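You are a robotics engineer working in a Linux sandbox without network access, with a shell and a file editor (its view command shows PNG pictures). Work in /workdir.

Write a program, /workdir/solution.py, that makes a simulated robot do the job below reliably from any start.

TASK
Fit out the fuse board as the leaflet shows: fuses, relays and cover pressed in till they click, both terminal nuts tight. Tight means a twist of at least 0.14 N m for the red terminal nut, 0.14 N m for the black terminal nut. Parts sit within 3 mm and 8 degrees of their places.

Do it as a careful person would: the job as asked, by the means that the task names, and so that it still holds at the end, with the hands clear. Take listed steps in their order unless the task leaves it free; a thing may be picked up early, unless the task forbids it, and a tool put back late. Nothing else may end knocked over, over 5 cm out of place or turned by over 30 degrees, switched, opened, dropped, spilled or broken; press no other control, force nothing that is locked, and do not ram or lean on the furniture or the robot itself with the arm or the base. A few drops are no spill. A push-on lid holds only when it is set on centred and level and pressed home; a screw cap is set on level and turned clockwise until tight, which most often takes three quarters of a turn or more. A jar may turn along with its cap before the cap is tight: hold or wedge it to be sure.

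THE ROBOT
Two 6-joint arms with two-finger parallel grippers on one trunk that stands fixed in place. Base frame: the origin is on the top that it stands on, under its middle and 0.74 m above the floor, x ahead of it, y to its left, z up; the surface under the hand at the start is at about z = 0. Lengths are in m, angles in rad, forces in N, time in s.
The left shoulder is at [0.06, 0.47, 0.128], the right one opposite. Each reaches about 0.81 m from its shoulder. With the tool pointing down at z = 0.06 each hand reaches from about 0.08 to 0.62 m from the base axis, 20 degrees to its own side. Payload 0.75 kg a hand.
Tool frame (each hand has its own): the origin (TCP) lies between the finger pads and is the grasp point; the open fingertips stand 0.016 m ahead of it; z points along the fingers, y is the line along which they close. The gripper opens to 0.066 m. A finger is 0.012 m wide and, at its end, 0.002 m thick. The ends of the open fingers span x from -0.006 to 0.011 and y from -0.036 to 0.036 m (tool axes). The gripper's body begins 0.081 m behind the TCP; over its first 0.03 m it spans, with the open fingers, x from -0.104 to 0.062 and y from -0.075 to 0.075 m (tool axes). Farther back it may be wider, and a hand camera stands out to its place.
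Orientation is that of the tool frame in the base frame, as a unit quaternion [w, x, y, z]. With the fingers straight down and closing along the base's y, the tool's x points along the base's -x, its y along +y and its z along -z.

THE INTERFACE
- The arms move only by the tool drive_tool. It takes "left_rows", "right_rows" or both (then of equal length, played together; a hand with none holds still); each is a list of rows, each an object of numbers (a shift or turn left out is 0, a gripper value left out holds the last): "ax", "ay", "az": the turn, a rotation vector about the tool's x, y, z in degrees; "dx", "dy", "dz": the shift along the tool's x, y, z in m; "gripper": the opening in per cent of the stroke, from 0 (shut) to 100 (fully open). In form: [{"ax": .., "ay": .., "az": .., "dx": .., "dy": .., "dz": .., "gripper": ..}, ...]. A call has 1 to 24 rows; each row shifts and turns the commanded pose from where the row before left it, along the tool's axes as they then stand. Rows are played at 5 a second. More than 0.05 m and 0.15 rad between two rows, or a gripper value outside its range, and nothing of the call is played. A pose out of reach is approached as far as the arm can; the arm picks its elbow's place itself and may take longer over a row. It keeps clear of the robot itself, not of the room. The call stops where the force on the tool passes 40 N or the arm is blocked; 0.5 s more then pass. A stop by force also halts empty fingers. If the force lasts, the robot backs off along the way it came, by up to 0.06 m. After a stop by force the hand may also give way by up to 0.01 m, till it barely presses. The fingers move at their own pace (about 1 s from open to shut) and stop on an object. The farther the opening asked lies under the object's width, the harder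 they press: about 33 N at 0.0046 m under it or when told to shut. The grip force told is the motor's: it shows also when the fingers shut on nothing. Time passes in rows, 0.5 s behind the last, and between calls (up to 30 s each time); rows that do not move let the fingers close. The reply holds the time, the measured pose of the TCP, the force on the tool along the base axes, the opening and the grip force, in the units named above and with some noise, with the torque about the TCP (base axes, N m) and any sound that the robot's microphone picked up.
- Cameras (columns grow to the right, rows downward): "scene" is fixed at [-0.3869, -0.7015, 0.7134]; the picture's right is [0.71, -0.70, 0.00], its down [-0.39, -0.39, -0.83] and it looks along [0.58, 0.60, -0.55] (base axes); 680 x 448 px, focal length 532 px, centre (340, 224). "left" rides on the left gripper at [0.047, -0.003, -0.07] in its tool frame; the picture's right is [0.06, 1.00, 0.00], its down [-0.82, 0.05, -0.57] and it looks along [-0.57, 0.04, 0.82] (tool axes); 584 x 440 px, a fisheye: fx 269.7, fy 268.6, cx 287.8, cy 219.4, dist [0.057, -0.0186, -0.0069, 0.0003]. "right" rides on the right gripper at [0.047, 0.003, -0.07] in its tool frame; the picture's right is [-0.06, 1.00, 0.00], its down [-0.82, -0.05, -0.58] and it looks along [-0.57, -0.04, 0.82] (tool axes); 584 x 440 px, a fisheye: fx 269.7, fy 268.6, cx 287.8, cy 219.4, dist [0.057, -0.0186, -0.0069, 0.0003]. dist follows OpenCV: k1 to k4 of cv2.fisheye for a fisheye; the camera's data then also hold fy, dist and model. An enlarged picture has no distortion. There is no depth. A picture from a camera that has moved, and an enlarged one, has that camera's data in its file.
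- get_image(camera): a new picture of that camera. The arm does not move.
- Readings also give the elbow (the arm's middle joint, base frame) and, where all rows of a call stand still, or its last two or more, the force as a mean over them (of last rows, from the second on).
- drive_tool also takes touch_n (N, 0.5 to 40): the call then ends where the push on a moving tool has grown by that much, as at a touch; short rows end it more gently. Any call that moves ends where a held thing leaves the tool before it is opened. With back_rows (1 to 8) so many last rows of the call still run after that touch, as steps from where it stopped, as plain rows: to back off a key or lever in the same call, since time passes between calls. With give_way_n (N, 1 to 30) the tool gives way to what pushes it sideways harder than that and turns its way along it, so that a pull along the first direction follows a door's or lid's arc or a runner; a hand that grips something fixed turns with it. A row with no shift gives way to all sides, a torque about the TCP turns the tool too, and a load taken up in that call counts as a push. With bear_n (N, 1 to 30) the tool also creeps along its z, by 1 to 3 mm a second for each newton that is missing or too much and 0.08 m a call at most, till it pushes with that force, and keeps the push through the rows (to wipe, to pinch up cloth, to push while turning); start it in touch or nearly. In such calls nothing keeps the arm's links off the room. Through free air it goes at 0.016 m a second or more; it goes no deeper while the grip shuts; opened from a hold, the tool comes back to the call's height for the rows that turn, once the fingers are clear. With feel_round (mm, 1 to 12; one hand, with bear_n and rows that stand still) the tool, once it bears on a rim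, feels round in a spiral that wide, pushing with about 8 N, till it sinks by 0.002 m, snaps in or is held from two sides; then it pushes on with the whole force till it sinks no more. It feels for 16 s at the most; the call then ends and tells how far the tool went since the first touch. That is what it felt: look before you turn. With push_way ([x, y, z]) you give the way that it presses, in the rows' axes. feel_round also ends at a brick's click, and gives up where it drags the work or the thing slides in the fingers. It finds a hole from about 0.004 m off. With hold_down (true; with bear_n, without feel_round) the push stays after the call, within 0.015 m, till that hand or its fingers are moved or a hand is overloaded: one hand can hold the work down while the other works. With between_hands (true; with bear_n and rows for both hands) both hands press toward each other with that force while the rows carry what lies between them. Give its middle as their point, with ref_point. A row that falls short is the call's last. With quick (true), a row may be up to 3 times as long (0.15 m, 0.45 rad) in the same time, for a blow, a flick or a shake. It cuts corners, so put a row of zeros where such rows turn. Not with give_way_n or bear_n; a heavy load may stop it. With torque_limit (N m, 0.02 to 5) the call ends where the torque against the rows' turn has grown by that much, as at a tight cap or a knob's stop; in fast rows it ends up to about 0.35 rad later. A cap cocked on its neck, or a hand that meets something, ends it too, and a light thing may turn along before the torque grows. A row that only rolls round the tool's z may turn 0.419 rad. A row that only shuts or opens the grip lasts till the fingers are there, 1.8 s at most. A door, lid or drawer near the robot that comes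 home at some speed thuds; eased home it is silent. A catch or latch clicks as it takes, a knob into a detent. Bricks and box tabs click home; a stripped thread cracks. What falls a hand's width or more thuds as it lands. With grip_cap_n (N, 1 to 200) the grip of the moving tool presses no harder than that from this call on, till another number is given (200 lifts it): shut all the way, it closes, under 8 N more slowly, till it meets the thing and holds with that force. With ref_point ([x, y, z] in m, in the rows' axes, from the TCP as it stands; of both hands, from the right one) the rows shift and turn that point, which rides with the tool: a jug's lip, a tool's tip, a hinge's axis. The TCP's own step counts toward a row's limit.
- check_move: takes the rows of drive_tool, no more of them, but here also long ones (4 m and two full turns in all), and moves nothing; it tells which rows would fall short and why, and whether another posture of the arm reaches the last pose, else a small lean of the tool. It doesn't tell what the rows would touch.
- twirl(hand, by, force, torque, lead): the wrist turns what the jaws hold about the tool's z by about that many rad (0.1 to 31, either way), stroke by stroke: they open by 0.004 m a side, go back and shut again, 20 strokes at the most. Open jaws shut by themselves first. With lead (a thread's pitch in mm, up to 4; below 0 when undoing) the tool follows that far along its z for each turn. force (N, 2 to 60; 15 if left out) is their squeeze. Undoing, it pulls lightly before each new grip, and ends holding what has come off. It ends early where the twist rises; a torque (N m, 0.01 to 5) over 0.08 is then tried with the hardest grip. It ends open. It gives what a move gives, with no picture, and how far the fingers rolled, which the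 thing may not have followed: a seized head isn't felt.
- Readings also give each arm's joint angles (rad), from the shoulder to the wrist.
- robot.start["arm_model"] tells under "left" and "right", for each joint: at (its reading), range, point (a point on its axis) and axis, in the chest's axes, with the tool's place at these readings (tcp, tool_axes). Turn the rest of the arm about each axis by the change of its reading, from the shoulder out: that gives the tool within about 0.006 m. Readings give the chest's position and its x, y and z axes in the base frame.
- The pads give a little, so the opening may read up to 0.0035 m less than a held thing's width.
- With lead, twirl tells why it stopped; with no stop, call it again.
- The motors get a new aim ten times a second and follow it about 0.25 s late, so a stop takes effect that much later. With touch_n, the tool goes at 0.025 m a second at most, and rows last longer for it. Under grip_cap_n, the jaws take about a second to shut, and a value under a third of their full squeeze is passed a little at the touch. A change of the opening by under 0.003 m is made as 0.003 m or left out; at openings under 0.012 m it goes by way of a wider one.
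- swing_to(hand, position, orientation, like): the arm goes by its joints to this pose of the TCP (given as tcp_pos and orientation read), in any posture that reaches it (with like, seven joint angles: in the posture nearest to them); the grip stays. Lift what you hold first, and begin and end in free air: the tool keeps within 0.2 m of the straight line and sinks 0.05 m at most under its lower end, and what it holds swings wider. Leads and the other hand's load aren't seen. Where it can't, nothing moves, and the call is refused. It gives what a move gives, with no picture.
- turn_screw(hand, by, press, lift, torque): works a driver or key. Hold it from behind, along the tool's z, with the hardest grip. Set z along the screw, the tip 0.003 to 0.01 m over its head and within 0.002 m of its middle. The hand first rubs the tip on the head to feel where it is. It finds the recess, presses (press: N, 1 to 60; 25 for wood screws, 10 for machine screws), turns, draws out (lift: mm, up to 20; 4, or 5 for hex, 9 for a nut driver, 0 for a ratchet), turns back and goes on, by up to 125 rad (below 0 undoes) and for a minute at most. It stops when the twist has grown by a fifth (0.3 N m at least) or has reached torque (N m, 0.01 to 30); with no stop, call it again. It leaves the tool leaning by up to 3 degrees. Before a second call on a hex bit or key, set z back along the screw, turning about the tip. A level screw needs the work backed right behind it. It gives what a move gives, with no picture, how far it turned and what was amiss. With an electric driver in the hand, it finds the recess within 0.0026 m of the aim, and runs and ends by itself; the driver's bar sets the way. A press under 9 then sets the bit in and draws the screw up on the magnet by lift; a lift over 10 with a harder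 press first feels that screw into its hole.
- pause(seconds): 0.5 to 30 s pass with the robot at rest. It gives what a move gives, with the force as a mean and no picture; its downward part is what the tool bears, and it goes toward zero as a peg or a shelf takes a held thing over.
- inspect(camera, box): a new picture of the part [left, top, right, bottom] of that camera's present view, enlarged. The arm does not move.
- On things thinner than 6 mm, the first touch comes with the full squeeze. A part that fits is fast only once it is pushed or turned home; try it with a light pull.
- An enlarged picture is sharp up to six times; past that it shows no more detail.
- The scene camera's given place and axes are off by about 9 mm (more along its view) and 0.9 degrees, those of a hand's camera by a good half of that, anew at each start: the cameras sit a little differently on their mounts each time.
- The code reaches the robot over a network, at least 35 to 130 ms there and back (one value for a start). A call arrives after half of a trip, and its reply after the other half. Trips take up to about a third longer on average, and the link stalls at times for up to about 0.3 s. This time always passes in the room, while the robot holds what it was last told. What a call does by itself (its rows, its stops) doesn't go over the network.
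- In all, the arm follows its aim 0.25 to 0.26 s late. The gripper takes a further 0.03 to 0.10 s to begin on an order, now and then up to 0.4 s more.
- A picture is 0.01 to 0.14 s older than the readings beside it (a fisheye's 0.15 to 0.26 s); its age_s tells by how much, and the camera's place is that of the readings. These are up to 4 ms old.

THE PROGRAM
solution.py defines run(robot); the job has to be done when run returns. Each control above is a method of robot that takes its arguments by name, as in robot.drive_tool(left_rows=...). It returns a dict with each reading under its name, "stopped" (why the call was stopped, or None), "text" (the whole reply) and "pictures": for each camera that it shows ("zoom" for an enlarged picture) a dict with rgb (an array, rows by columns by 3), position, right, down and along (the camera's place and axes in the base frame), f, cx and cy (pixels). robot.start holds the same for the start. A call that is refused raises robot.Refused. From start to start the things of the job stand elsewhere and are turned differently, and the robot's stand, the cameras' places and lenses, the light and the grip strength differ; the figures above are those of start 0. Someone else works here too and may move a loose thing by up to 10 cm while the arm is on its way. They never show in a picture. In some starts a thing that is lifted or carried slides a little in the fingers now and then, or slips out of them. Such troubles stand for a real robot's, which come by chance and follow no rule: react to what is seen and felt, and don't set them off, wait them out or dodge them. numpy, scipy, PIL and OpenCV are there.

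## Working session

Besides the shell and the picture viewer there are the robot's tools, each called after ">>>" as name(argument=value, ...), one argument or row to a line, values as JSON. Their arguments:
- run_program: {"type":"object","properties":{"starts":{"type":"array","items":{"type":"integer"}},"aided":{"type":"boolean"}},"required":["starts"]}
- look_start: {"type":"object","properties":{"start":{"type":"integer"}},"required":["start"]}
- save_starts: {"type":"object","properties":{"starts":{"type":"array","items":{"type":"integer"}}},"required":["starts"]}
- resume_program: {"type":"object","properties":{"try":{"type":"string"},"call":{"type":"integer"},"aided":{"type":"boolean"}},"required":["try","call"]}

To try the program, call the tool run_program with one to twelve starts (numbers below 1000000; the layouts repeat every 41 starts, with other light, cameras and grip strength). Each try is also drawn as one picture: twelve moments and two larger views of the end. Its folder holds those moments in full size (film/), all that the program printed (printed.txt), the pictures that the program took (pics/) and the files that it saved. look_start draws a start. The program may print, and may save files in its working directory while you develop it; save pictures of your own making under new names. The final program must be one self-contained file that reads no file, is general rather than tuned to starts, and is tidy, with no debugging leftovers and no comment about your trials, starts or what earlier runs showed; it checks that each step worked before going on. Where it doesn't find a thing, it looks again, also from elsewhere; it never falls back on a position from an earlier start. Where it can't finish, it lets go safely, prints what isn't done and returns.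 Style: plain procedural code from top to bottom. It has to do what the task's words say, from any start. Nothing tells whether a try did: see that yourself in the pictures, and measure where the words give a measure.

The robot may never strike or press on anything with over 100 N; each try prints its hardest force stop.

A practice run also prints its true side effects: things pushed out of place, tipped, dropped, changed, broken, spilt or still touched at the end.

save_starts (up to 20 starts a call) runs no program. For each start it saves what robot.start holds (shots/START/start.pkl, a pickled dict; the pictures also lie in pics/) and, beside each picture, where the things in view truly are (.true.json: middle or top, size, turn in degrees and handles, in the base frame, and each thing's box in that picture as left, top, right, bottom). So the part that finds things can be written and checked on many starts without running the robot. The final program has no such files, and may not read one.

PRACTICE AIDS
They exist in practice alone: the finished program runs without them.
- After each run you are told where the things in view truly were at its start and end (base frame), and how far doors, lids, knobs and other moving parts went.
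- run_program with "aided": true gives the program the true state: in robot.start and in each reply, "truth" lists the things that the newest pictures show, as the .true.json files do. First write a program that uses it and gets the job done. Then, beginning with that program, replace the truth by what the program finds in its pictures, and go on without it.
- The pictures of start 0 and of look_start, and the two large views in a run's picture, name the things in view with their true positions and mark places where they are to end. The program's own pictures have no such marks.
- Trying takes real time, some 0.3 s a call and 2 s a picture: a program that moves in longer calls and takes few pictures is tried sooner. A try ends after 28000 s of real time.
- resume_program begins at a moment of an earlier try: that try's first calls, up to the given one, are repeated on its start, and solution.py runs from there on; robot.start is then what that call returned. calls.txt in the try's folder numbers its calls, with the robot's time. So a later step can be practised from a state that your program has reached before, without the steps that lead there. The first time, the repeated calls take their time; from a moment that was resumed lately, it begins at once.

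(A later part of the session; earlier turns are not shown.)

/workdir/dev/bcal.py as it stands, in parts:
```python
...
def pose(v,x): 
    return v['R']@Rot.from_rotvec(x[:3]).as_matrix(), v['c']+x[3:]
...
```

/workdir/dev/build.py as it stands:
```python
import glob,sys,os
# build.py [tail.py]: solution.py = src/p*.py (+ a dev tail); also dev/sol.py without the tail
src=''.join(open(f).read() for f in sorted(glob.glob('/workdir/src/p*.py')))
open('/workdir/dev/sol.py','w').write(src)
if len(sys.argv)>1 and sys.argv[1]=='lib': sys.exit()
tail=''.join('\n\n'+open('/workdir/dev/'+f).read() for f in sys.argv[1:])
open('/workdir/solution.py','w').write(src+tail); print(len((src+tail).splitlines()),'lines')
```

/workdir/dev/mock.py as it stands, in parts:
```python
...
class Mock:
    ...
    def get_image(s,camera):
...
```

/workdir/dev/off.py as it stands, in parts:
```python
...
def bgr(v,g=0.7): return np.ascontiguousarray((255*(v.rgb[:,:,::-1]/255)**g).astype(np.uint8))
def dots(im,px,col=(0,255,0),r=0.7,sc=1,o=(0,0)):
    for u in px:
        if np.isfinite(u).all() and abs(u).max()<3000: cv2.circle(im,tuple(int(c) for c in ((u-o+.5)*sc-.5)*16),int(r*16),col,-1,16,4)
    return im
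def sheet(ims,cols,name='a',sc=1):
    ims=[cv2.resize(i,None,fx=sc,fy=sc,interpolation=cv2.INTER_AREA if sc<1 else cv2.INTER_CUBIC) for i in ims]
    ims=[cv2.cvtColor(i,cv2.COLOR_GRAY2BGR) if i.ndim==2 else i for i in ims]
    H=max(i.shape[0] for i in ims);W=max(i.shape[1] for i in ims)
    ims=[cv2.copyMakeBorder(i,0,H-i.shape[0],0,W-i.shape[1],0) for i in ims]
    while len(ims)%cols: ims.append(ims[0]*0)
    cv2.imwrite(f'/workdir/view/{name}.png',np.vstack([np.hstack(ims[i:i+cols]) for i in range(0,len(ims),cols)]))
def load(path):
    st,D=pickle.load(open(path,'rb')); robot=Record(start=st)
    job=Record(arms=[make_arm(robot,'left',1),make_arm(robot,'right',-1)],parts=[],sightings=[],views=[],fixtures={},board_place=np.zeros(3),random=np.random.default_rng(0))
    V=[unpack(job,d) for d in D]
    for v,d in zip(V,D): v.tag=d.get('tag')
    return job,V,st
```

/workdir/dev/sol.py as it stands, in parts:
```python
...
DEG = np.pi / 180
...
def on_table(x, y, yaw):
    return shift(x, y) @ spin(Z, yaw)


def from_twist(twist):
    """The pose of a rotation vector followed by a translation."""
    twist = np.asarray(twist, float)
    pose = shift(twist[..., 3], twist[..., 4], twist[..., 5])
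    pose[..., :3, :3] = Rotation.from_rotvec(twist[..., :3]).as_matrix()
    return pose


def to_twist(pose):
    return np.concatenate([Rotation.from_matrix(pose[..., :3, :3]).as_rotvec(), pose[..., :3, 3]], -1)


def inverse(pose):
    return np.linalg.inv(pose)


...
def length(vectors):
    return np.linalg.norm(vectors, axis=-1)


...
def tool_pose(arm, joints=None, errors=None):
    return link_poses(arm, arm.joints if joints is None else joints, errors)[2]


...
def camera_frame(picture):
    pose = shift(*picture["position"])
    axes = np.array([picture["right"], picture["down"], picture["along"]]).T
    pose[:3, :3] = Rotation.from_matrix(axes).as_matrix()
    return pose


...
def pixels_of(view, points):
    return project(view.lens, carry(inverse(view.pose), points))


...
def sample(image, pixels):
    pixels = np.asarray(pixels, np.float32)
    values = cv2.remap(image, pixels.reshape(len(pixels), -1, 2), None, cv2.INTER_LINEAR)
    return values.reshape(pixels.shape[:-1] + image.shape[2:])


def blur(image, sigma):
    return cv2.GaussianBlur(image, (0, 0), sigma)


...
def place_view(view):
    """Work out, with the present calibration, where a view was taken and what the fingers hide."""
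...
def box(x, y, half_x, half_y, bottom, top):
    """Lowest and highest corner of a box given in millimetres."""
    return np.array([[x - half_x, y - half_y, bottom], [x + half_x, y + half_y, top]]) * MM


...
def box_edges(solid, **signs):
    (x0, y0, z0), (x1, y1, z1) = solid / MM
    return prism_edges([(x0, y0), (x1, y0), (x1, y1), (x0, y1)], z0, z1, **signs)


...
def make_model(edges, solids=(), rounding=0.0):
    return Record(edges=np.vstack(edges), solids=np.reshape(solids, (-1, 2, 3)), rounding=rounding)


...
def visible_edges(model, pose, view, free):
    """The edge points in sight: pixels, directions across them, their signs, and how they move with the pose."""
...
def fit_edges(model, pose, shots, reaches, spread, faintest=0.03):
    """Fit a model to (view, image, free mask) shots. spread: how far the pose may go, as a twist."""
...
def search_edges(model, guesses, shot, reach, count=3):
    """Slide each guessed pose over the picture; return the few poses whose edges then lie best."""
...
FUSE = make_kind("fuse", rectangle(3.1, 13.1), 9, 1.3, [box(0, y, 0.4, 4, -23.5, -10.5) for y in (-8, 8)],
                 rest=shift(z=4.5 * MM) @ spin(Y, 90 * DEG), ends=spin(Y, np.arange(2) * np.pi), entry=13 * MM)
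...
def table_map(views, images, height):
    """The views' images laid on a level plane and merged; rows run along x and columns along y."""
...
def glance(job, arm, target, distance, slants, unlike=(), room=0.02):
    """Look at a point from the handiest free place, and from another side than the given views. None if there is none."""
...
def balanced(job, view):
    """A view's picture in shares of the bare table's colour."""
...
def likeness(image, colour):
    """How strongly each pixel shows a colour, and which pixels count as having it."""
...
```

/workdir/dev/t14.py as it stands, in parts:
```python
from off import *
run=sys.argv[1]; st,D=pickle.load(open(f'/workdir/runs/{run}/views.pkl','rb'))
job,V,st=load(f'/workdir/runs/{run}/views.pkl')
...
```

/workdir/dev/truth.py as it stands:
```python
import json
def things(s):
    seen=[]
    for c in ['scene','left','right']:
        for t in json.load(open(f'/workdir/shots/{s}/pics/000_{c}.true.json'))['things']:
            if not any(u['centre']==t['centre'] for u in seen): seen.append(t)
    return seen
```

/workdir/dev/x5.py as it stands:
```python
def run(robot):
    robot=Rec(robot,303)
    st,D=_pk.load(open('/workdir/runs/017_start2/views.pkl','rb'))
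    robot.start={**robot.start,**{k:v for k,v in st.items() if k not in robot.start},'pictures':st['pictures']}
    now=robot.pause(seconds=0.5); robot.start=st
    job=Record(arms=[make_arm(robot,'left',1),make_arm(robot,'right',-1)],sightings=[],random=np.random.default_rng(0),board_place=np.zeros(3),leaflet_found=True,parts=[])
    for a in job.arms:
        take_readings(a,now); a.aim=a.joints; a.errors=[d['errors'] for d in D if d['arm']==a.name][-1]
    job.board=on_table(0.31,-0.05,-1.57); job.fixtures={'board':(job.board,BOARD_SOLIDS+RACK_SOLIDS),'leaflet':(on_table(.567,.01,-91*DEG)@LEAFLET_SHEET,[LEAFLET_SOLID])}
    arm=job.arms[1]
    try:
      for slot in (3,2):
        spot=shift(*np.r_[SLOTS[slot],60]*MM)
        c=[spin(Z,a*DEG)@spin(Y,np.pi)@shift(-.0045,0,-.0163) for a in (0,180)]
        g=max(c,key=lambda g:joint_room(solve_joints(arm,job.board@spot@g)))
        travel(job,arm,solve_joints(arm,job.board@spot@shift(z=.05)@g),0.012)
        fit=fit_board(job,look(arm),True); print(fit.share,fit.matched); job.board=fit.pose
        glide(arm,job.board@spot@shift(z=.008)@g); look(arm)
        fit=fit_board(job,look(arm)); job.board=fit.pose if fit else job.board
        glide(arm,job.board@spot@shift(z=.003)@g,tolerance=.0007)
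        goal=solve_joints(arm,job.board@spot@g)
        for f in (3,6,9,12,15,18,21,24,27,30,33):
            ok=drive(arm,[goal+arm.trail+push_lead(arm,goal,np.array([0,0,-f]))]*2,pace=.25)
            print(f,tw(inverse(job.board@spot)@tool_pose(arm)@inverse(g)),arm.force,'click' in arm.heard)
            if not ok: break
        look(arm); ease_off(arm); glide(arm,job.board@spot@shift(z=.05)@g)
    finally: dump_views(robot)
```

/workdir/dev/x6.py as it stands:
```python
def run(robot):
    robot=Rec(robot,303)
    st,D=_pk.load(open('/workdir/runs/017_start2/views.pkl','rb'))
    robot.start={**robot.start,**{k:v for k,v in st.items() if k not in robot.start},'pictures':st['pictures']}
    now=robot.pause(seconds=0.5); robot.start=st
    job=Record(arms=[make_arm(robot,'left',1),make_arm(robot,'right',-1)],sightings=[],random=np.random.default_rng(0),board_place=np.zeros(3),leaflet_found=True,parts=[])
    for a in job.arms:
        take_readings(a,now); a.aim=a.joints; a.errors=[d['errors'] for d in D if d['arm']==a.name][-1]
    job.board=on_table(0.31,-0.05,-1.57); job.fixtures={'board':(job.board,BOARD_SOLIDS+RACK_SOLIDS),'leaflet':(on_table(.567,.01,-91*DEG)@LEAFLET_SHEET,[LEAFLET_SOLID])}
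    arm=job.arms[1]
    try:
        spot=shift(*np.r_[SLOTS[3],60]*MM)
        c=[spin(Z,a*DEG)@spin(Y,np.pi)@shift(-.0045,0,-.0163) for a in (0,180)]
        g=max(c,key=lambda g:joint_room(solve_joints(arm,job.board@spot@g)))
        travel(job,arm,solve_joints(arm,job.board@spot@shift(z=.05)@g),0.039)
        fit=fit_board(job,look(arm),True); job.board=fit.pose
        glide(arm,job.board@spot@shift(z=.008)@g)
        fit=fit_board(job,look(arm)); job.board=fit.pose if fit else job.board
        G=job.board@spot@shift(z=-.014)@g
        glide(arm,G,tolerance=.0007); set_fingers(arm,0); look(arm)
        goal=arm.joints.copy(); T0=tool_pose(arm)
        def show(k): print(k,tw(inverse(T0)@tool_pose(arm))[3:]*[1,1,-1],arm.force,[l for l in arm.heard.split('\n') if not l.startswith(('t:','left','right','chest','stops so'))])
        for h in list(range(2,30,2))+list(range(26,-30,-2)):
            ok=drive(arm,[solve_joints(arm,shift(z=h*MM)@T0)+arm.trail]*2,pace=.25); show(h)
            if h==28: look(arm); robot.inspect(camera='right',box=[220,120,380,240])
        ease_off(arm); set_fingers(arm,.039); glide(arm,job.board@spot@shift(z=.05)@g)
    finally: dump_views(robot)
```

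View /workdir/view/a.png

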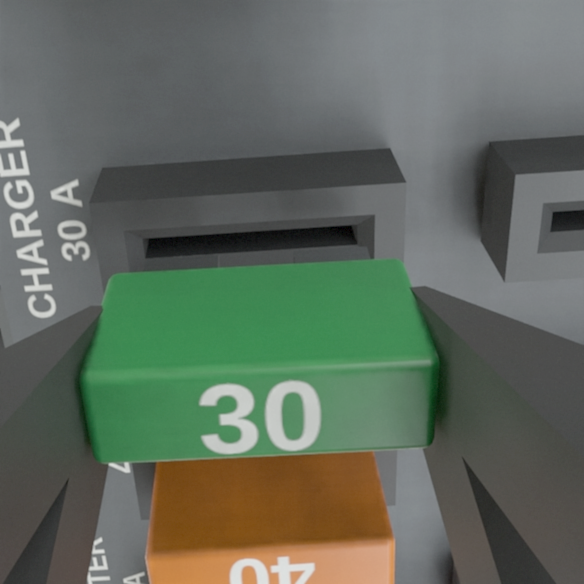

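```bash
cd /workdir/dev; python3 build.py lib; cat > t15.py <<'E'
from off import *
run='017_start2'; st,D=pickle.load(open(f'/workdir/runs/{run}/views.pkl','rb'))
job,V,st=load(f'/workdir/runs/{run}/views.pkl'); job.board=on_table(.31,-.05,-1.57)
def tw(p): return to_twist(p)*np.repeat([57.3,1000],3)
ims=[]
for i in (39,43,44,45,50,51,52,57,61,65,66,67,72,76,77,78):
    v,d=V[i],D[i]; v.arm.errors=d['errors']; place_view(v); tool=tool_pose(v.arm,v.joints)
    if i in(39,43,50,57,61,65,72,76): H=d['in_hand']
    shot=v,-likeness(balanced(job,v),d['held'])[0],np.ones_like(v.free)
    closing=np.abs(H[1,:3]); spread=np.r_[0.01+0.15*closing,0.004-0.0035*closing]
    turns=from_twist(np.outer(np.array([0,-8,8,-16,16])*DEG,np.r_[closing,0,0,0]))
    fits=[fit_edges(FUSE.model,g,[shot],[5,4,3,2,2,1.5],spread,0.06) for g in search_edges(FUSE.model,tool@H@turns,shot,10)]
    print(i,d['held'],*['%s %.2f |'%(tw(inverse(H)@inverse(tool)@f.pose),f.share) for f in fits[:2]], 'tip',(inverse(H)@inverse(tool)@fits[0].pose@[0,0,-.0235,1])[:3]*1000)
    f=max(fits,key=lambda f:f.matched*f.share)
    im=cv2.resize(bgr(v)[140:240,225:365],None,fx=3,fy=3,interpolation=cv2.INTER_CUBIC)
    dots(im,visible_edges(FUSE.model,f.pose,v,shot[2]).pixels,(255,0,255),1,3,np.array([225,140])); cv2.putText(im,str(i),(5,20),0,.7,(0,255,255),2); ims.append(im)
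sheet(ims,4)
E
python3 t15.py
```

```text
39 blue [ 0.16 -2.54 -0.59  0.34 -0.02  0.12] 0.71 | [  0.07 -11.33  -0.43   0.59  -0.     0.41] 0.86 | tip [  1.38   0.05 -23.36]
43 blue [-0.44  0.7  -0.52 -2.32 -0.17  1.58] 0.94 | [-0.4   0.66 -0.5  -2.34 -0.16  1.61] 0.94 | tip [ -2.61  -0.35 -21.91]
44 blue [-0.47  2.33 -0.52 -2.32 -0.19  1.36] 0.89 | [-0.46  2.35 -0.54 -2.33 -0.19  1.37] 0.88 | tip [ -3.28  -0.38 -22.12]
45 blue [-0.57 12.45 -0.3  -2.76 -0.18  1.88] 0.79 | [-0.57 12.41 -0.29 -2.78 -0.17  1.91] 0.76 | tip [ -7.83  -0.39 -21.07]
50 red [ 0.71 -3.39 -0.53  2.3   0.18  1.2 ] 0.79 | [ 0.73 -3.38 -0.53  2.32  0.19  1.26] 0.80 | tip [  3.69   0.46 -22.26]
51 red [ 0.87 -2.27 -0.38  2.41  0.19  1.03] 0.94 | [ 0.49 -2.27 -0.24  2.4   0.15  1.01] 0.92 | tip [  3.34   0.54 -22.45]
52 red [ 0.65 -2.54 -0.15  2.34  0.14  0.96] 0.89 | [ 0.34 -2.55 -0.05  2.33  0.12  0.94] 0.89 | tip [  3.38   0.41 -22.52]
57 orange [-0.22  3.   -0.29  1.12 -0.07 -1.58] 0.76 | [-0.22  2.65 -0.3   1.06 -0.07 -1.61] 0.77 | tip [ -0.11  -0.16 -25.05]
61 orange [ 0.12  7.27 -0.09 -0.76  0.01 -1.64] 0.85 | [ 0.17  3.    0.23 -0.87  0.07 -1.69] 0.91 | tip [ -3.74   0.06 -24.95]
65 orange [ 0.68 -1.39  0.2   1.58  0.1   3.1 ] 0.88 | [ 0.68 -1.39  0.21  1.58  0.1   3.1 ] 0.88 | tip [  2.15   0.38 -20.39]
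66 orange [ 0.73 -3.1  -0.06  1.57  0.09  2.75] 0.82 | [ 0.74 -3.13 -0.06  1.56  0.09  2.73] 0.82 | tip [  2.84   0.39 -20.71]
67 orange [-0.6  -5.69  0.49 -1.2  -1.11  1.96] 0.64 | [-0.13 -5.51  0.3  -1.09 -1.    2.26] 0.64 | tip [  1.13  -1.35 -21.42]
72 green [-0.02 23.27  0.12 -2.71  0.01 -2.08] 0.67 | [-0.   23.13  0.11 -2.65  0.02 -2.06] 0.67 | tip [-12.    -0.   -23.67]
76 green [-0.54 -0.77 -0.39  0.36 -0.24  3.01] 0.85 | [-0.52 -0.81 -0.4   0.35 -0.24  3.  ] 0.86 | tip [  0.67  -0.46 -20.48]
77 green [-0.4  -3.33 -0.    0.22 -0.23  3.12] 0.79 | [-0.42 -3.29  0.    0.25 -0.22  3.17] 0.77 | tip [  1.58  -0.39 -20.34]
78 green [-0.7  -5.29 -0.25  0.23 -0.14  4.47] 0.83 | [-0.35 -5.26 -0.4   0.24 -0.11  4.49] 0.82 | tip [  2.4   -0.43 -18.92]
```

View /workdir/view/a.png

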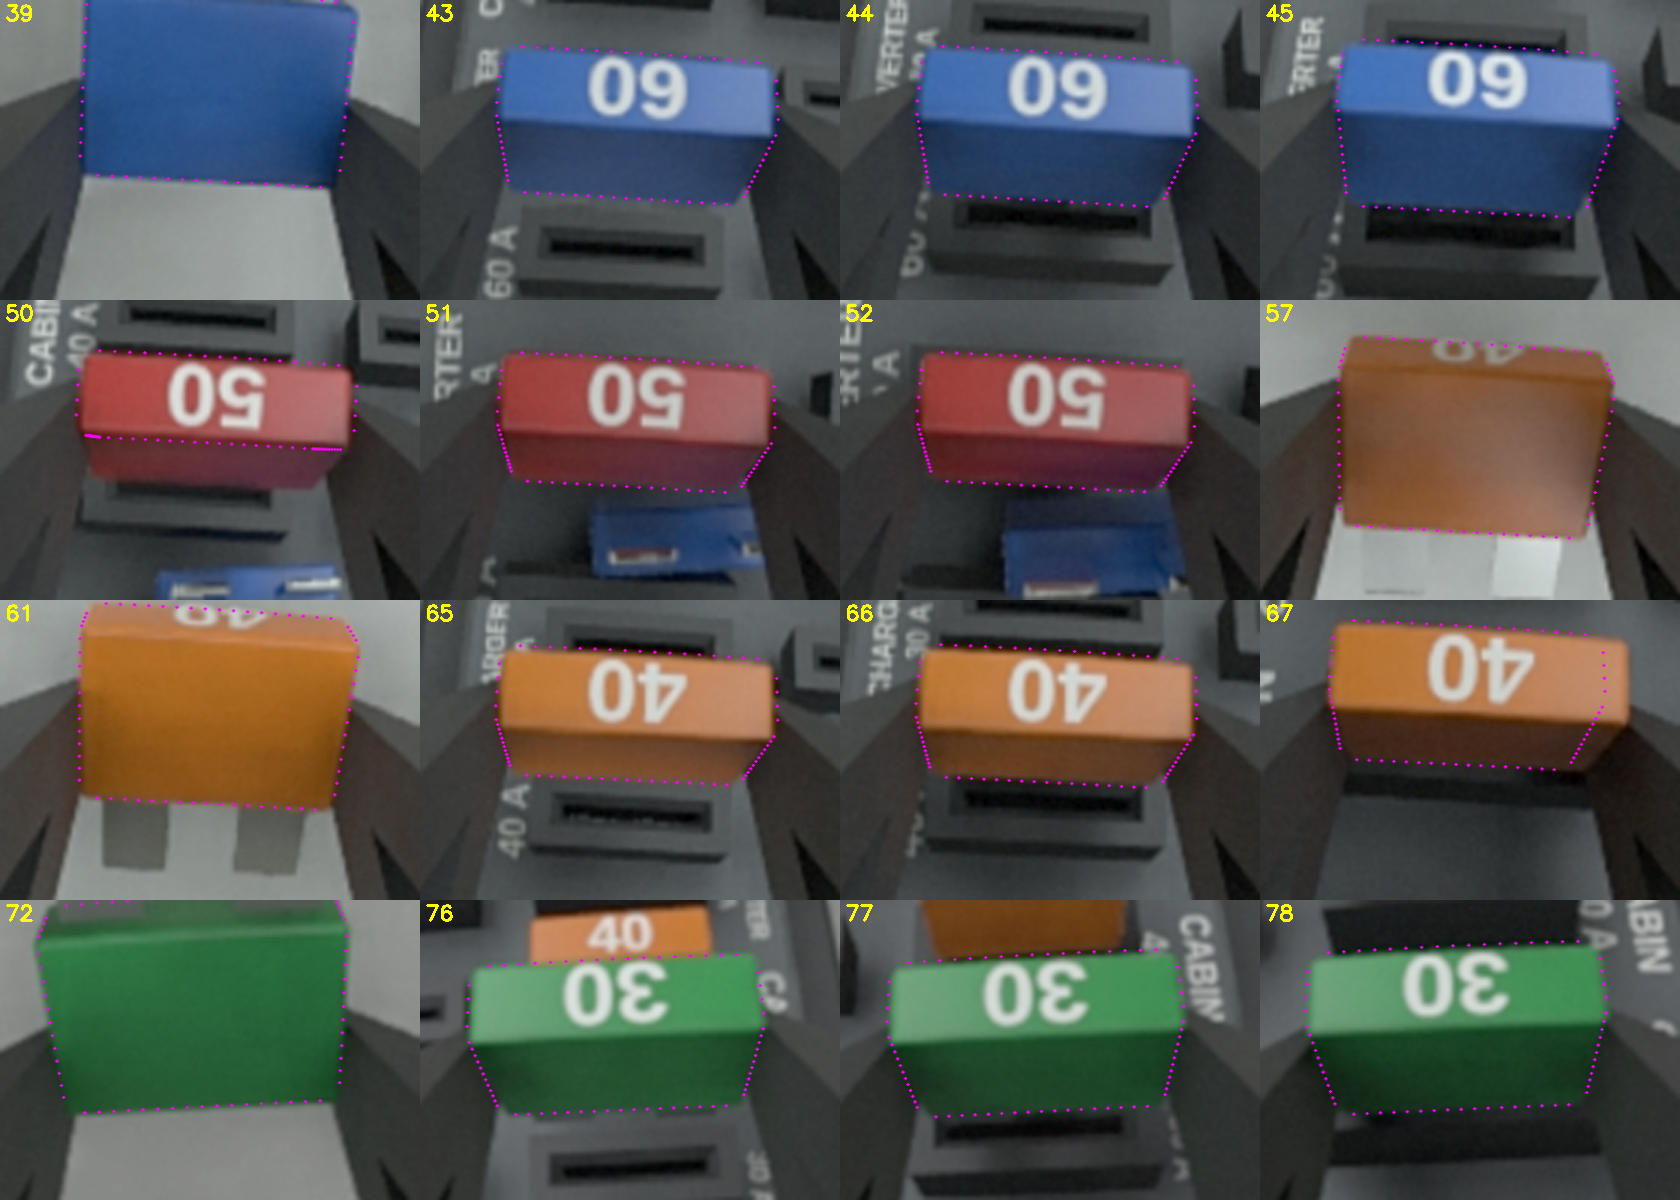

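```bash
cd /workdir/dev; cat > t16.py <<'E'
from off import *
run='017_start2'; st,D=pickle.load(open(f'/workdir/runs/{run}/views.pkl','rb'))
job,V,st=load(f'/workdir/runs/{run}/views.pkl'); job.board=on_table(.31,-.05,-1.57)
ims=[]
for i,(v,d) in enumerate(zip(V[:36],D)):
    v.arm.errors=D[35]['errors'] if d['arm']==D[35]['arm'] else [e['errors'] for e in D[:36] if e['arm']==d['arm']][-1]; place_view(v)
    u=pixels_of(v,np.array([[.385,-.37,.03]]))
    if sample(v.free,u)[0]>0.5 and length(u[0]-v.lens.centre)<200:
        im=bgr(v,1); cv2.putText(im,str(i),(5,20),0,.7,(0,255,255),2); ims.append(im)
print(len(ims)); sheet(ims[:6],3)
E
python3 t16.py; python3 - <<'E'
import sys; sys.path.insert(0,'/workdir/dev')
from truth import things
for t in things(2):
    if 'fuse' not in t['name'] or 'cover' in t['name']: print(t)
E
```

```text
10
{'name': 'black relay', 'centre': [0.18, 0.254, 0.018], 'size': [0.028, 0.022, 0.036], 'yaw': 135.0, 'tilt': 0, 'foot_top_z': [0.0, 0.036], 'box': [170, 226, 188, 246]}
{'name': 'cream relay', 'centre': [0.332, 0.374, 0.018], 'size': [0.028, 0.022, 0.036], 'yaw': 4.0, 'tilt': 0, 'foot_top_z': [0.0, 0.036], 'box': [198, 172, 215, 193]}
{'name': 'red terminal nut', 'centre': [0.154, -0.154, 0.008], 'size': [0.024, 0.024, 0.016], 'yaw': 97.0, 'tilt': 0, 'foot_top_z': [0.0, 0.016], 'box': [306, 352, 323, 369]}
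{'name': 'black terminal nut', 'centre': [0.212, -0.12, 0.008], 'size': [0.024, 0.024, 0.016], 'yaw': 136.0, 'tilt': 0, 'foot_top_z': [0.0, 0.016], 'box': [318, 321, 333, 336]}
{'name': 'fuse cover', 'centre': [0.385, -0.37, 0.033], 'size': [0.207, 0.127, 0.065], 'yaw': -24.0, 'tilt': 0, 'foot_top_z': [0.0, 0.065], 'box': [474, 291, 603, 407]}
{'name': 'leaflet', 'centre': [0.567, 0.01, 0.133], 'size': [0.42, 0.193, 0.265], 'yaw': -91.0, 'tilt': 0, 'foot_top_z': [0.0, 0.265], 'box': [301, 72, 526, 266]}
```

View /workdir/view/a.png

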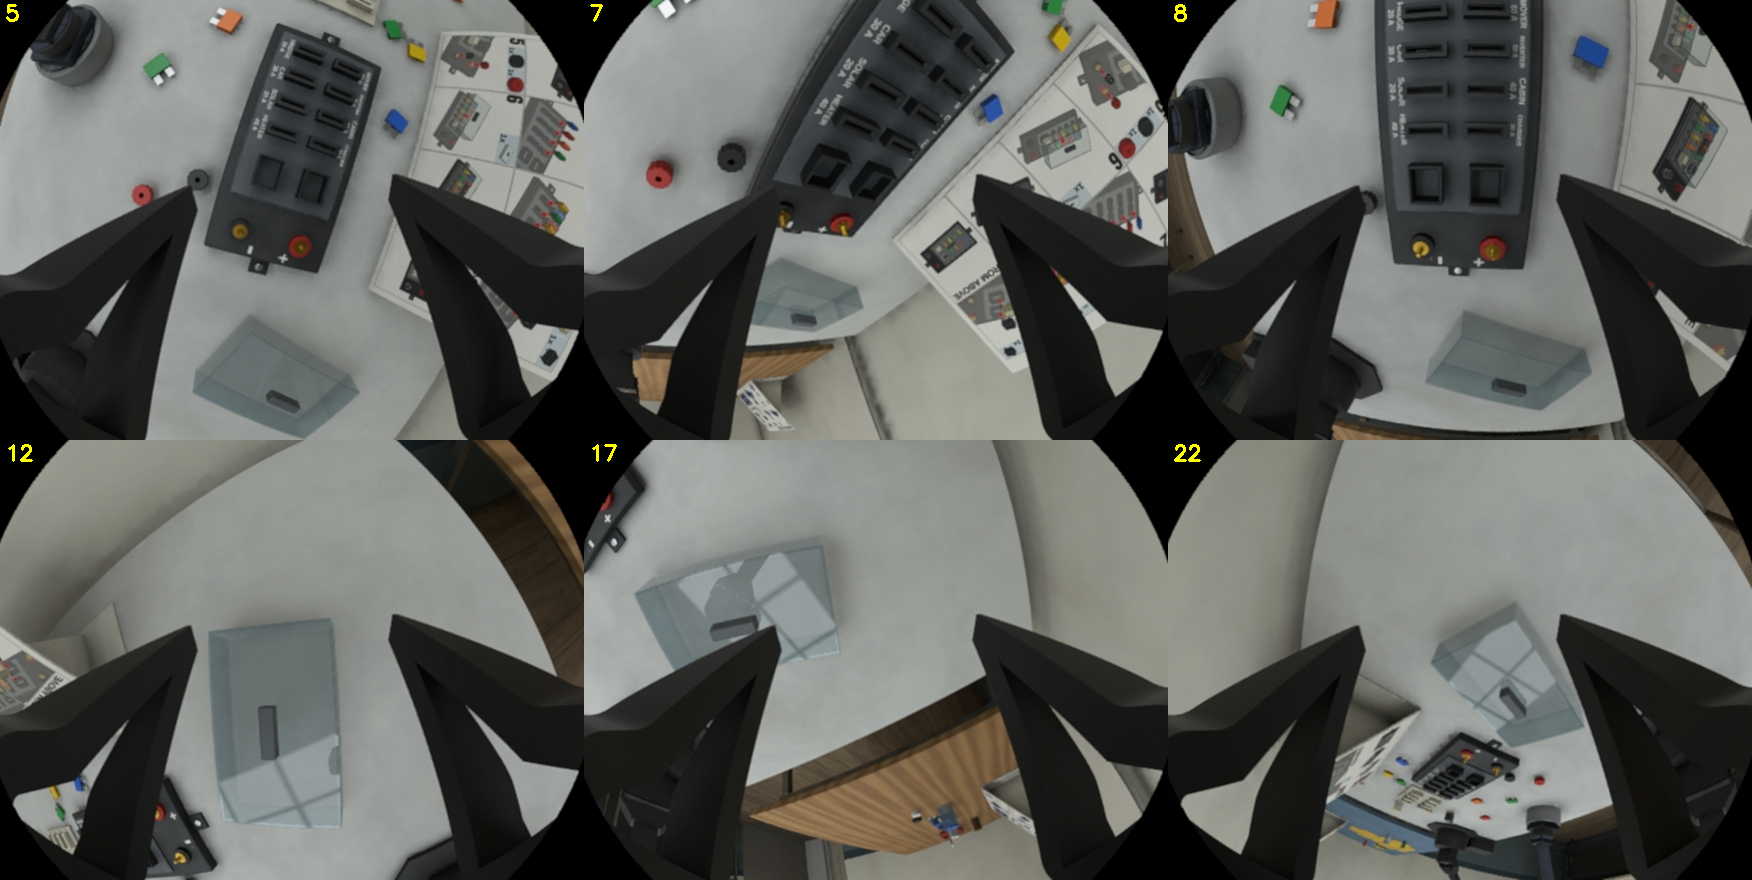

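```bash
cd /workdir/dev; cat > t17.py <<'E'
from off import *
run='017_start2'; st,D=pickle.load(open(f'/workdir/runs/{run}/views.pkl','rb'))
job,V,st=load(f'/workdir/runs/{run}/views.pkl'); job.board=on_table(.31,-.05,-1.57)
W=[]
for i,(v,d) in enumerate(zip(V[:36],D)):
    v.arm.errors=[e['errors'] for e in D[:36] if e['arm']==d['arm']][-1]; place_view(v); v.balanced=balanced(job,v); W.append(v)
def tint(v):
    r,g,b=np.moveaxis(blur(v.balanced,1),-1,0); return ((g*.4+b*.6-r)/(g+.1)).astype(np.float32)
ims=[np.clip(tint(W[i])*900+60,0,255).astype(np.uint8) for i in (5,8,12,17,22)]
m=table_map(W,[np.clip(tint(v),-.05,.12) for v in W],.03); ims.append(cv2.resize(np.clip(m*1800+60,0,255).astype(np.uint8),None,fx=1.3,fy=1.3))
sheet(ims,3)
print(W[12].balanced[230,270],W[12].balanced[360,300],W[12].balanced[290,268],W[12].balanced[300,222])
E
python3 t17.py
```

```text
[0.69 0.72 0.71] [0.92 0.96 0.96] [0.5  0.52 0.54] [0.64 0.71 0.71]
```

View /workdir/view/a.png

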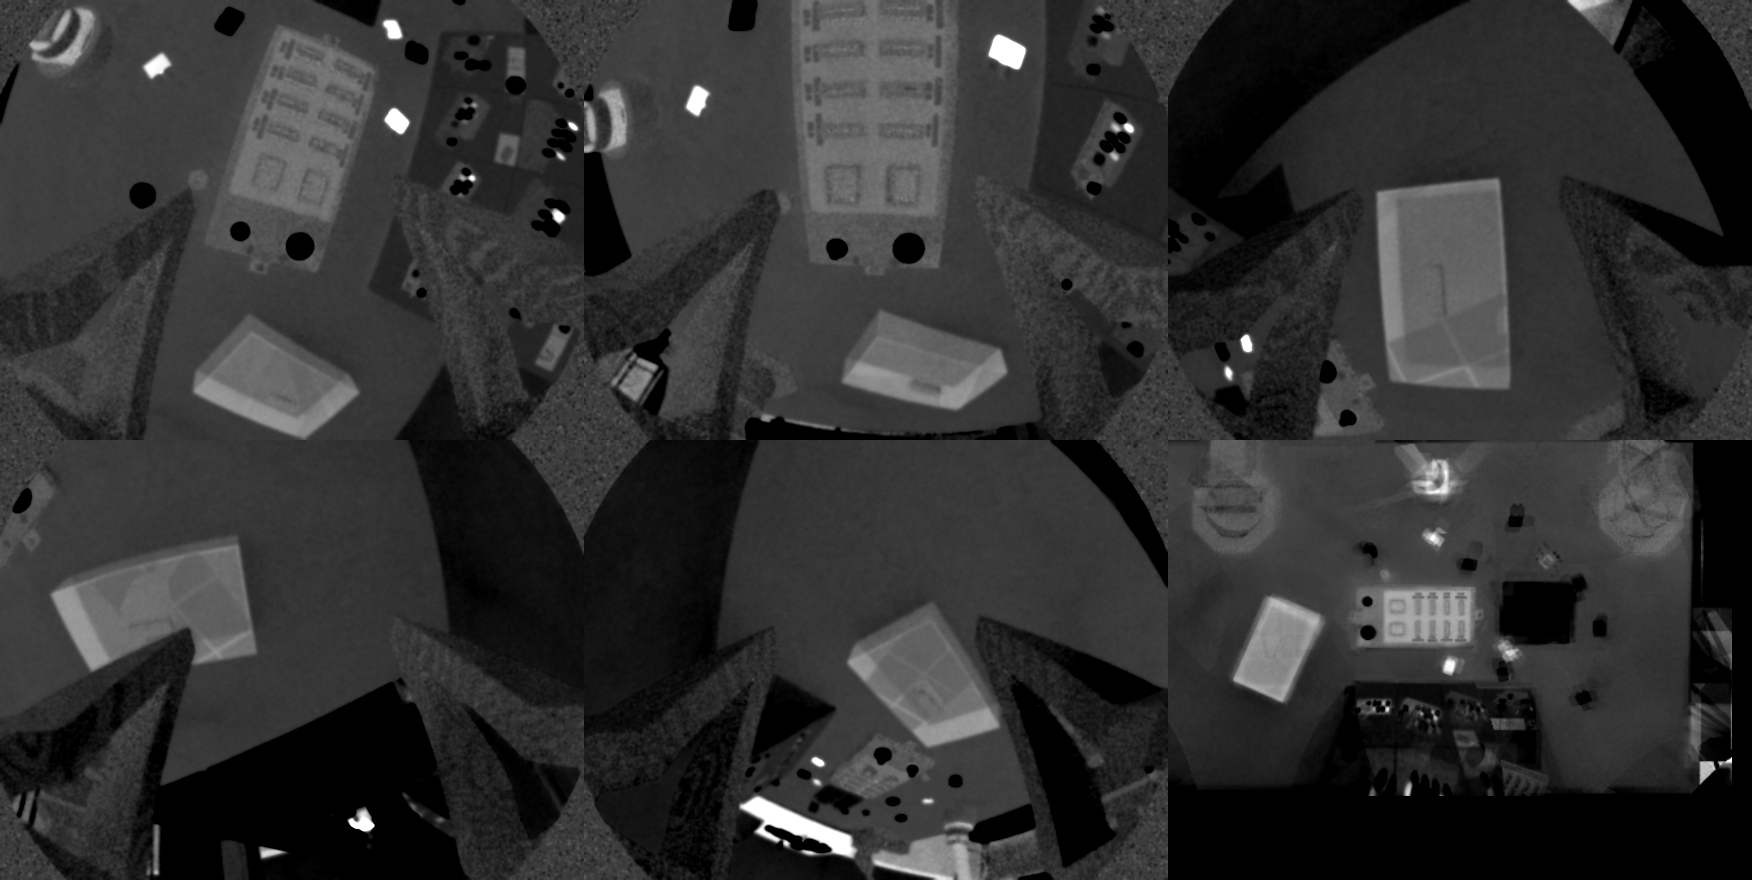

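```bash
cd /workdir/dev; cat >> t17.py <<'E'
use_=[W[i] for i in (5,7,8,12,17,22)]
P=on_table(.385,-.37,-24*DEG)
shots=[(v,-10*tint(v),v.free) for v in use_]
sp=np.r_[.003,.003,.1,.01,.01,.002]
for hx,hy,h in [(103.5,63.5,h) for h in (44,46,48,50,52,54)]+[(103,63,49),(104,64,49),(103.5,63.5,49)]:
    M=make_model([box_edges(box(0,0,hx,hy,0,h))]); f=fit_edges(M,P,shots,[10,8,5,4,3,2,2,1.5],sp,.06); print(hx,hy,h,f.matched,round(f.share,2),to_twist(f.pose)*np.repeat([57.3,1000],3))
P=f.pose
shots=[(v,v.grey,v.free) for v in use_]; R=[]
for hx in (21,22,23,24,25,26):
  for hy in (4,5,6,7,8):
    M=make_model([box_edges(box(0,0,hx,hy,49,65),step_mm=2)]); f=fit_edges(M,P,shots,[3,2,1.5],sp/5,.06); R.append((round(f.share,2),hx,hy))
print(sorted(R)[-4:])
E
python3 t17.py
```

```text
[0.69 0.72 0.71] [0.92 0.96 0.96] [0.5  0.52 0.54] [0.64 0.71 0.71]
103.5 63.5 44 770 0.79 [  -0.1    -0.04  -23.94  381.82 -370.54    2.69]
103.5 63.5 46 710 0.73 [   0.4    -0.15  -23.95  381.69 -370.72    1.06]
103.5 63.5 48 634 0.64 [   0.92   -0.18  -24.01  381.63 -370.91   -0.57]
103.5 63.5 50 529 0.54 [   0.34   -0.19  -23.91  381.59 -370.58   -3.04]
103.5 63.5 52 534 0.54 [   0.16   -0.13  -23.91  381.66 -370.49   -5.2 ]
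103.5 63.5 54 537 0.54 [   0.16   -0.14  -23.93  381.67 -370.48   -7.2 ]
103 63 49 683 0.69 [   1.     -0.11  -23.84  381.95 -370.75   -1.04]
104 64 49 513 0.51 [   0.48   -0.4   -24.22  381.08 -370.93   -2.42]
103.5 63.5 49 532 0.54 [   0.88   -0.18  -23.98  381.59 -370.87   -1.63]
[(0.75, 21, 6), (0.76, 25, 6), (0.8, 23, 6), (0.88, 24, 6)]
```

```bash
cd /workdir; python3 - <<'E'
s=open('dev/x5.py').read()
a=s.index('      for slot in (3,2):'); b=s.index('    finally')
s=s[:a]+'''        job.sightings=[]; globals()['sight_board']=lambda *a:None
        job.fixtures['c']=(on_table(.382,-.37,-24*DEG),[box(0,0,104,64,0,65)]); job.fixtures['p']=(np.eye(4),[box(300,150,250,300,0,36)])
        Z_=[]
        for k,t,d,sl,half in [(1,[.382,-.37,.066],.25,[62],.07),(1,[.382,-.37,.066],.25,[62],.13),(1,[.152,-.154,.008],.17,[58],.022),(1,[.152,-.154,.008],.17,[10],.022),(1,(job.board@[.110,-.036,.035,1])[:3],.16,[58],.024),(1,(job.board@[.04,-.026,.04,1])[:3],.16,[10],.028),(0,[.331,.374,.04],.19,[60],.04),(0,[.179,.254,.04],.19,[60],.04)]:
            t=np.array(t); a=job.arms[k]; fx=job.fixtures.pop('p') if 'p' in job.fixtures else None
            v=glance(job,a,t,d,sl,[],0.012)
            if v is None: print('no view',t); continue
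            if k==0: t[2]=.018
            u=pixels_of(v,t[None])[0]; r=half/d*270
            p=robot.inspect(camera=a.name,box=[int(u[0]-r),int(u[1]-r),int(u[0]+r),int(u[1]+r)])['pictures']['zoom']
            Z_.append((p,v.pose,camera_frame(robot.get_image(camera=a.name)['pictures'][a.name]))); print({k:x for k,x in p.items() if k!='rgb'})
        _pk.dump(Z_,open('zooms.pkl','wb'))
'''+s[b:]
open('dev/x7.py','w').write(s)
E
python3 dev/build.py rec.py x7.py
```

```text
1462 lines
```

>>> resume_program(
  try="017_start2",
  call=303,
)

```text
start 2: the program crashed; ended at 838 s after 8 calls; force stops 0; side effects: none; picture: runs/021_start2/film.png
truly, at the start (base frame, m): blue fuse middle [0.428, 0.028, 0.005], turned -107.0 degrees; red fuse middle [0.081, 0.185, 0.005], turned -2.0 degrees; orange fuse middle [0.176, 0.08, 0.005], turned 170.0 degrees; green fuse middle [0.394, 0.171, 0.005], turned 35.0 degrees; yellow fuse middle [0.24, 0.312, 0.007], turned -69.0 degrees; green fuse middle [0.125, -0.007, 0.005], turned -37.0 degrees; yellow fuse middle [0.435, 0.158, 0.005], turned 99.0 degrees; orange fuse middle [0.493, 0.338, 0.005], turned 21.0 degrees; black relay middle [0.18, 0.254, 0.018], turned 135.0 degrees; cream relay middle [0.332, 0.374, 0.018], turned 4.0 degrees; red terminal nut middle [0.154, -0.154, 0.008], turned 97.0 degrees; black terminal nut middle [0.212, -0.12, 0.008], turned 136.0 degrees; fuse cover middle [0.385, -0.37, 0.033], turned -24.0 degrees; leaflet middle [0.567, 0.01, 0.133], turned -91.0 degrees
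truly, at the end (base frame, m): blue fuse middle [0.324, 0.042, 0.043], turned 94.0 degrees; red fuse middle [0.334, 0.032, 0.043], turned -90.0 degrees; orange fuse middle [0.334, -0.01, 0.043], turned -89.0 degrees; green fuse middle [0.394, 0.171, 0.005], turned 35.0 degrees; yellow fuse middle [0.24, 0.312, 0.007], turned -69.0 degrees; green fuse middle [0.334, -0.043, 0.043], turned 90.0 degrees; yellow fuse middle [0.435, 0.158, 0.005], turned 99.0 degrees; orange fuse middle [0.493, 0.338, 0.005], turned 21.0 degrees; black relay middle [0.18, 0.254, 0.018], turned 135.0 degrees; cream relay middle [0.332, 0.374, 0.018], turned 4.0 degrees; red terminal nut middle [0.154, -0.154, 0.008], turned 97.0 degrees; black terminal nut middle [0.212, -0.12, 0.008], turned 136.0 degrees; fuse cover middle [0.385, -0.37, 0.033], turned -24.0 degrees
{'position': array([ 0.38, -0.61,  0.18]), 'right': array([ 0.69, -0.35, -0.64]), 'down': array([-0.71, -0.52, -0.48]), 'along': array([-0.16,  0.78, -0.61]), 'f': 905.8, 'cx': 285.1, 'cy': 605.3, 'age_s': 0.188}
Traceback (most recent call last):
  File "solution.py", line 1459, in run
    p=robot.inspect(camera=a.name,box=[int(u[0]-r),int(u[1]-r),int(u[0]+r),int(u[1]+r)])['pictures']['zoom']
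      ~~~~~~~~~~~~~^^^^^^^^^^^^^^^^^^^^^^^^^^^^^^^^^^^^^^^^^^^^^^^^^^^^^^^^^^^^^^^^^^^^^
  File "solution.py", line 1409, in g
    s.n+=1; r=f(**kw); s.t=r.get('t',s.t)
              ~^^^^^^
Refused: -3 is not a number from 0 to 440
```

```bash
cd /workdir; sed -i 's/box=\[int(u\[0\]-r),int(u\[1\]-r),int(u\[0\]+r),int(u\[1\]+r)\]/box=[int(u[0]-r),max(0,int(u[1]-r)),int(u[0]+r),int(u[1]+r)]/; s/; print({k:x for k,x in p.items() if k!=.rgb.})//' dev/x7.py; python3 dev/build.py rec.py x7.py
```

```text
1462 lines
```

>>> resume_program(
  try="017_start2",
  call=303,
)

```text
start 2: the program ran to its end; ended at 869 s after 35 calls; force stops 0; side effects: none; picture: runs/022_start2/film.png
truly, at the start (base frame, m): blue fuse middle [0.428, 0.028, 0.005], turned -107.0 degrees; red fuse middle [0.081, 0.185, 0.005], turned -2.0 degrees; orange fuse middle [0.176, 0.08, 0.005], turned 170.0 degrees; green fuse middle [0.394, 0.171, 0.005], turned 35.0 degrees; yellow fuse middle [0.24, 0.312, 0.007], turned -69.0 degrees; green fuse middle [0.125, -0.007, 0.005], turned -37.0 degrees; yellow fuse middle [0.435, 0.158, 0.005], turned 99.0 degrees; orange fuse middle [0.493, 0.338, 0.005], turned 21.0 degrees; black relay middle [0.18, 0.254, 0.018], turned 135.0 degrees; cream relay middle [0.332, 0.374, 0.018], turned 4.0 degrees; red terminal nut middle [0.154, -0.154, 0.008], turned 97.0 degrees; black terminal nut middle [0.212, -0.12, 0.008], turned 136.0 degrees; fuse cover middle [0.385, -0.37, 0.033], turned -24.0 degrees; leaflet middle [0.567, 0.01, 0.133], turned -91.0 degrees
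truly, at the end (base frame, m): blue fuse middle [0.324, 0.042, 0.043], turned 94.0 degrees; red fuse middle [0.334, 0.032, 0.043], turned -90.0 degrees; orange fuse middle [0.334, -0.01, 0.043], turned -89.0 degrees; green fuse middle [0.394, 0.171, 0.005], turned 35.0 degrees; yellow fuse middle [0.24, 0.312, 0.007], turned -69.0 degrees; green fuse middle [0.334, -0.043, 0.043], turned 90.0 degrees; yellow fuse middle [0.435, 0.158, 0.005], turned 99.0 degrees; orange fuse middle [0.493, 0.338, 0.005], turned 21.0 degrees; black relay middle [0.18, 0.254, 0.018], turned 135.0 degrees; cream relay middle [0.332, 0.374, 0.018], turned 4.0 degrees; red terminal nut middle [0.154, -0.154, 0.008], turned 97.0 degrees; black terminal nut middle [0.212, -0.12, 0.008], turned 136.0 degrees; fuse cover middle [0.385, -0.37, 0.033], turned -24.0 degrees; leaflet middle [0.567, 0.01, 0.133], turned -91.0 degrees
```

```bash
cd /workdir/dev; python3 - <<'E'
from off import *
Z_=pickle.load(open('/workdir/runs/022_start2/zooms.pkl','rb'))
sheet([cv2.resize((255*(p['rgb'][...,::-1]/255)**.75).astype(np.uint8),None,fx=.78,fy=.78,interpolation=cv2.INTER_AREA) for p,_,_ in Z_],4)
E
```

```text
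(no output)
```

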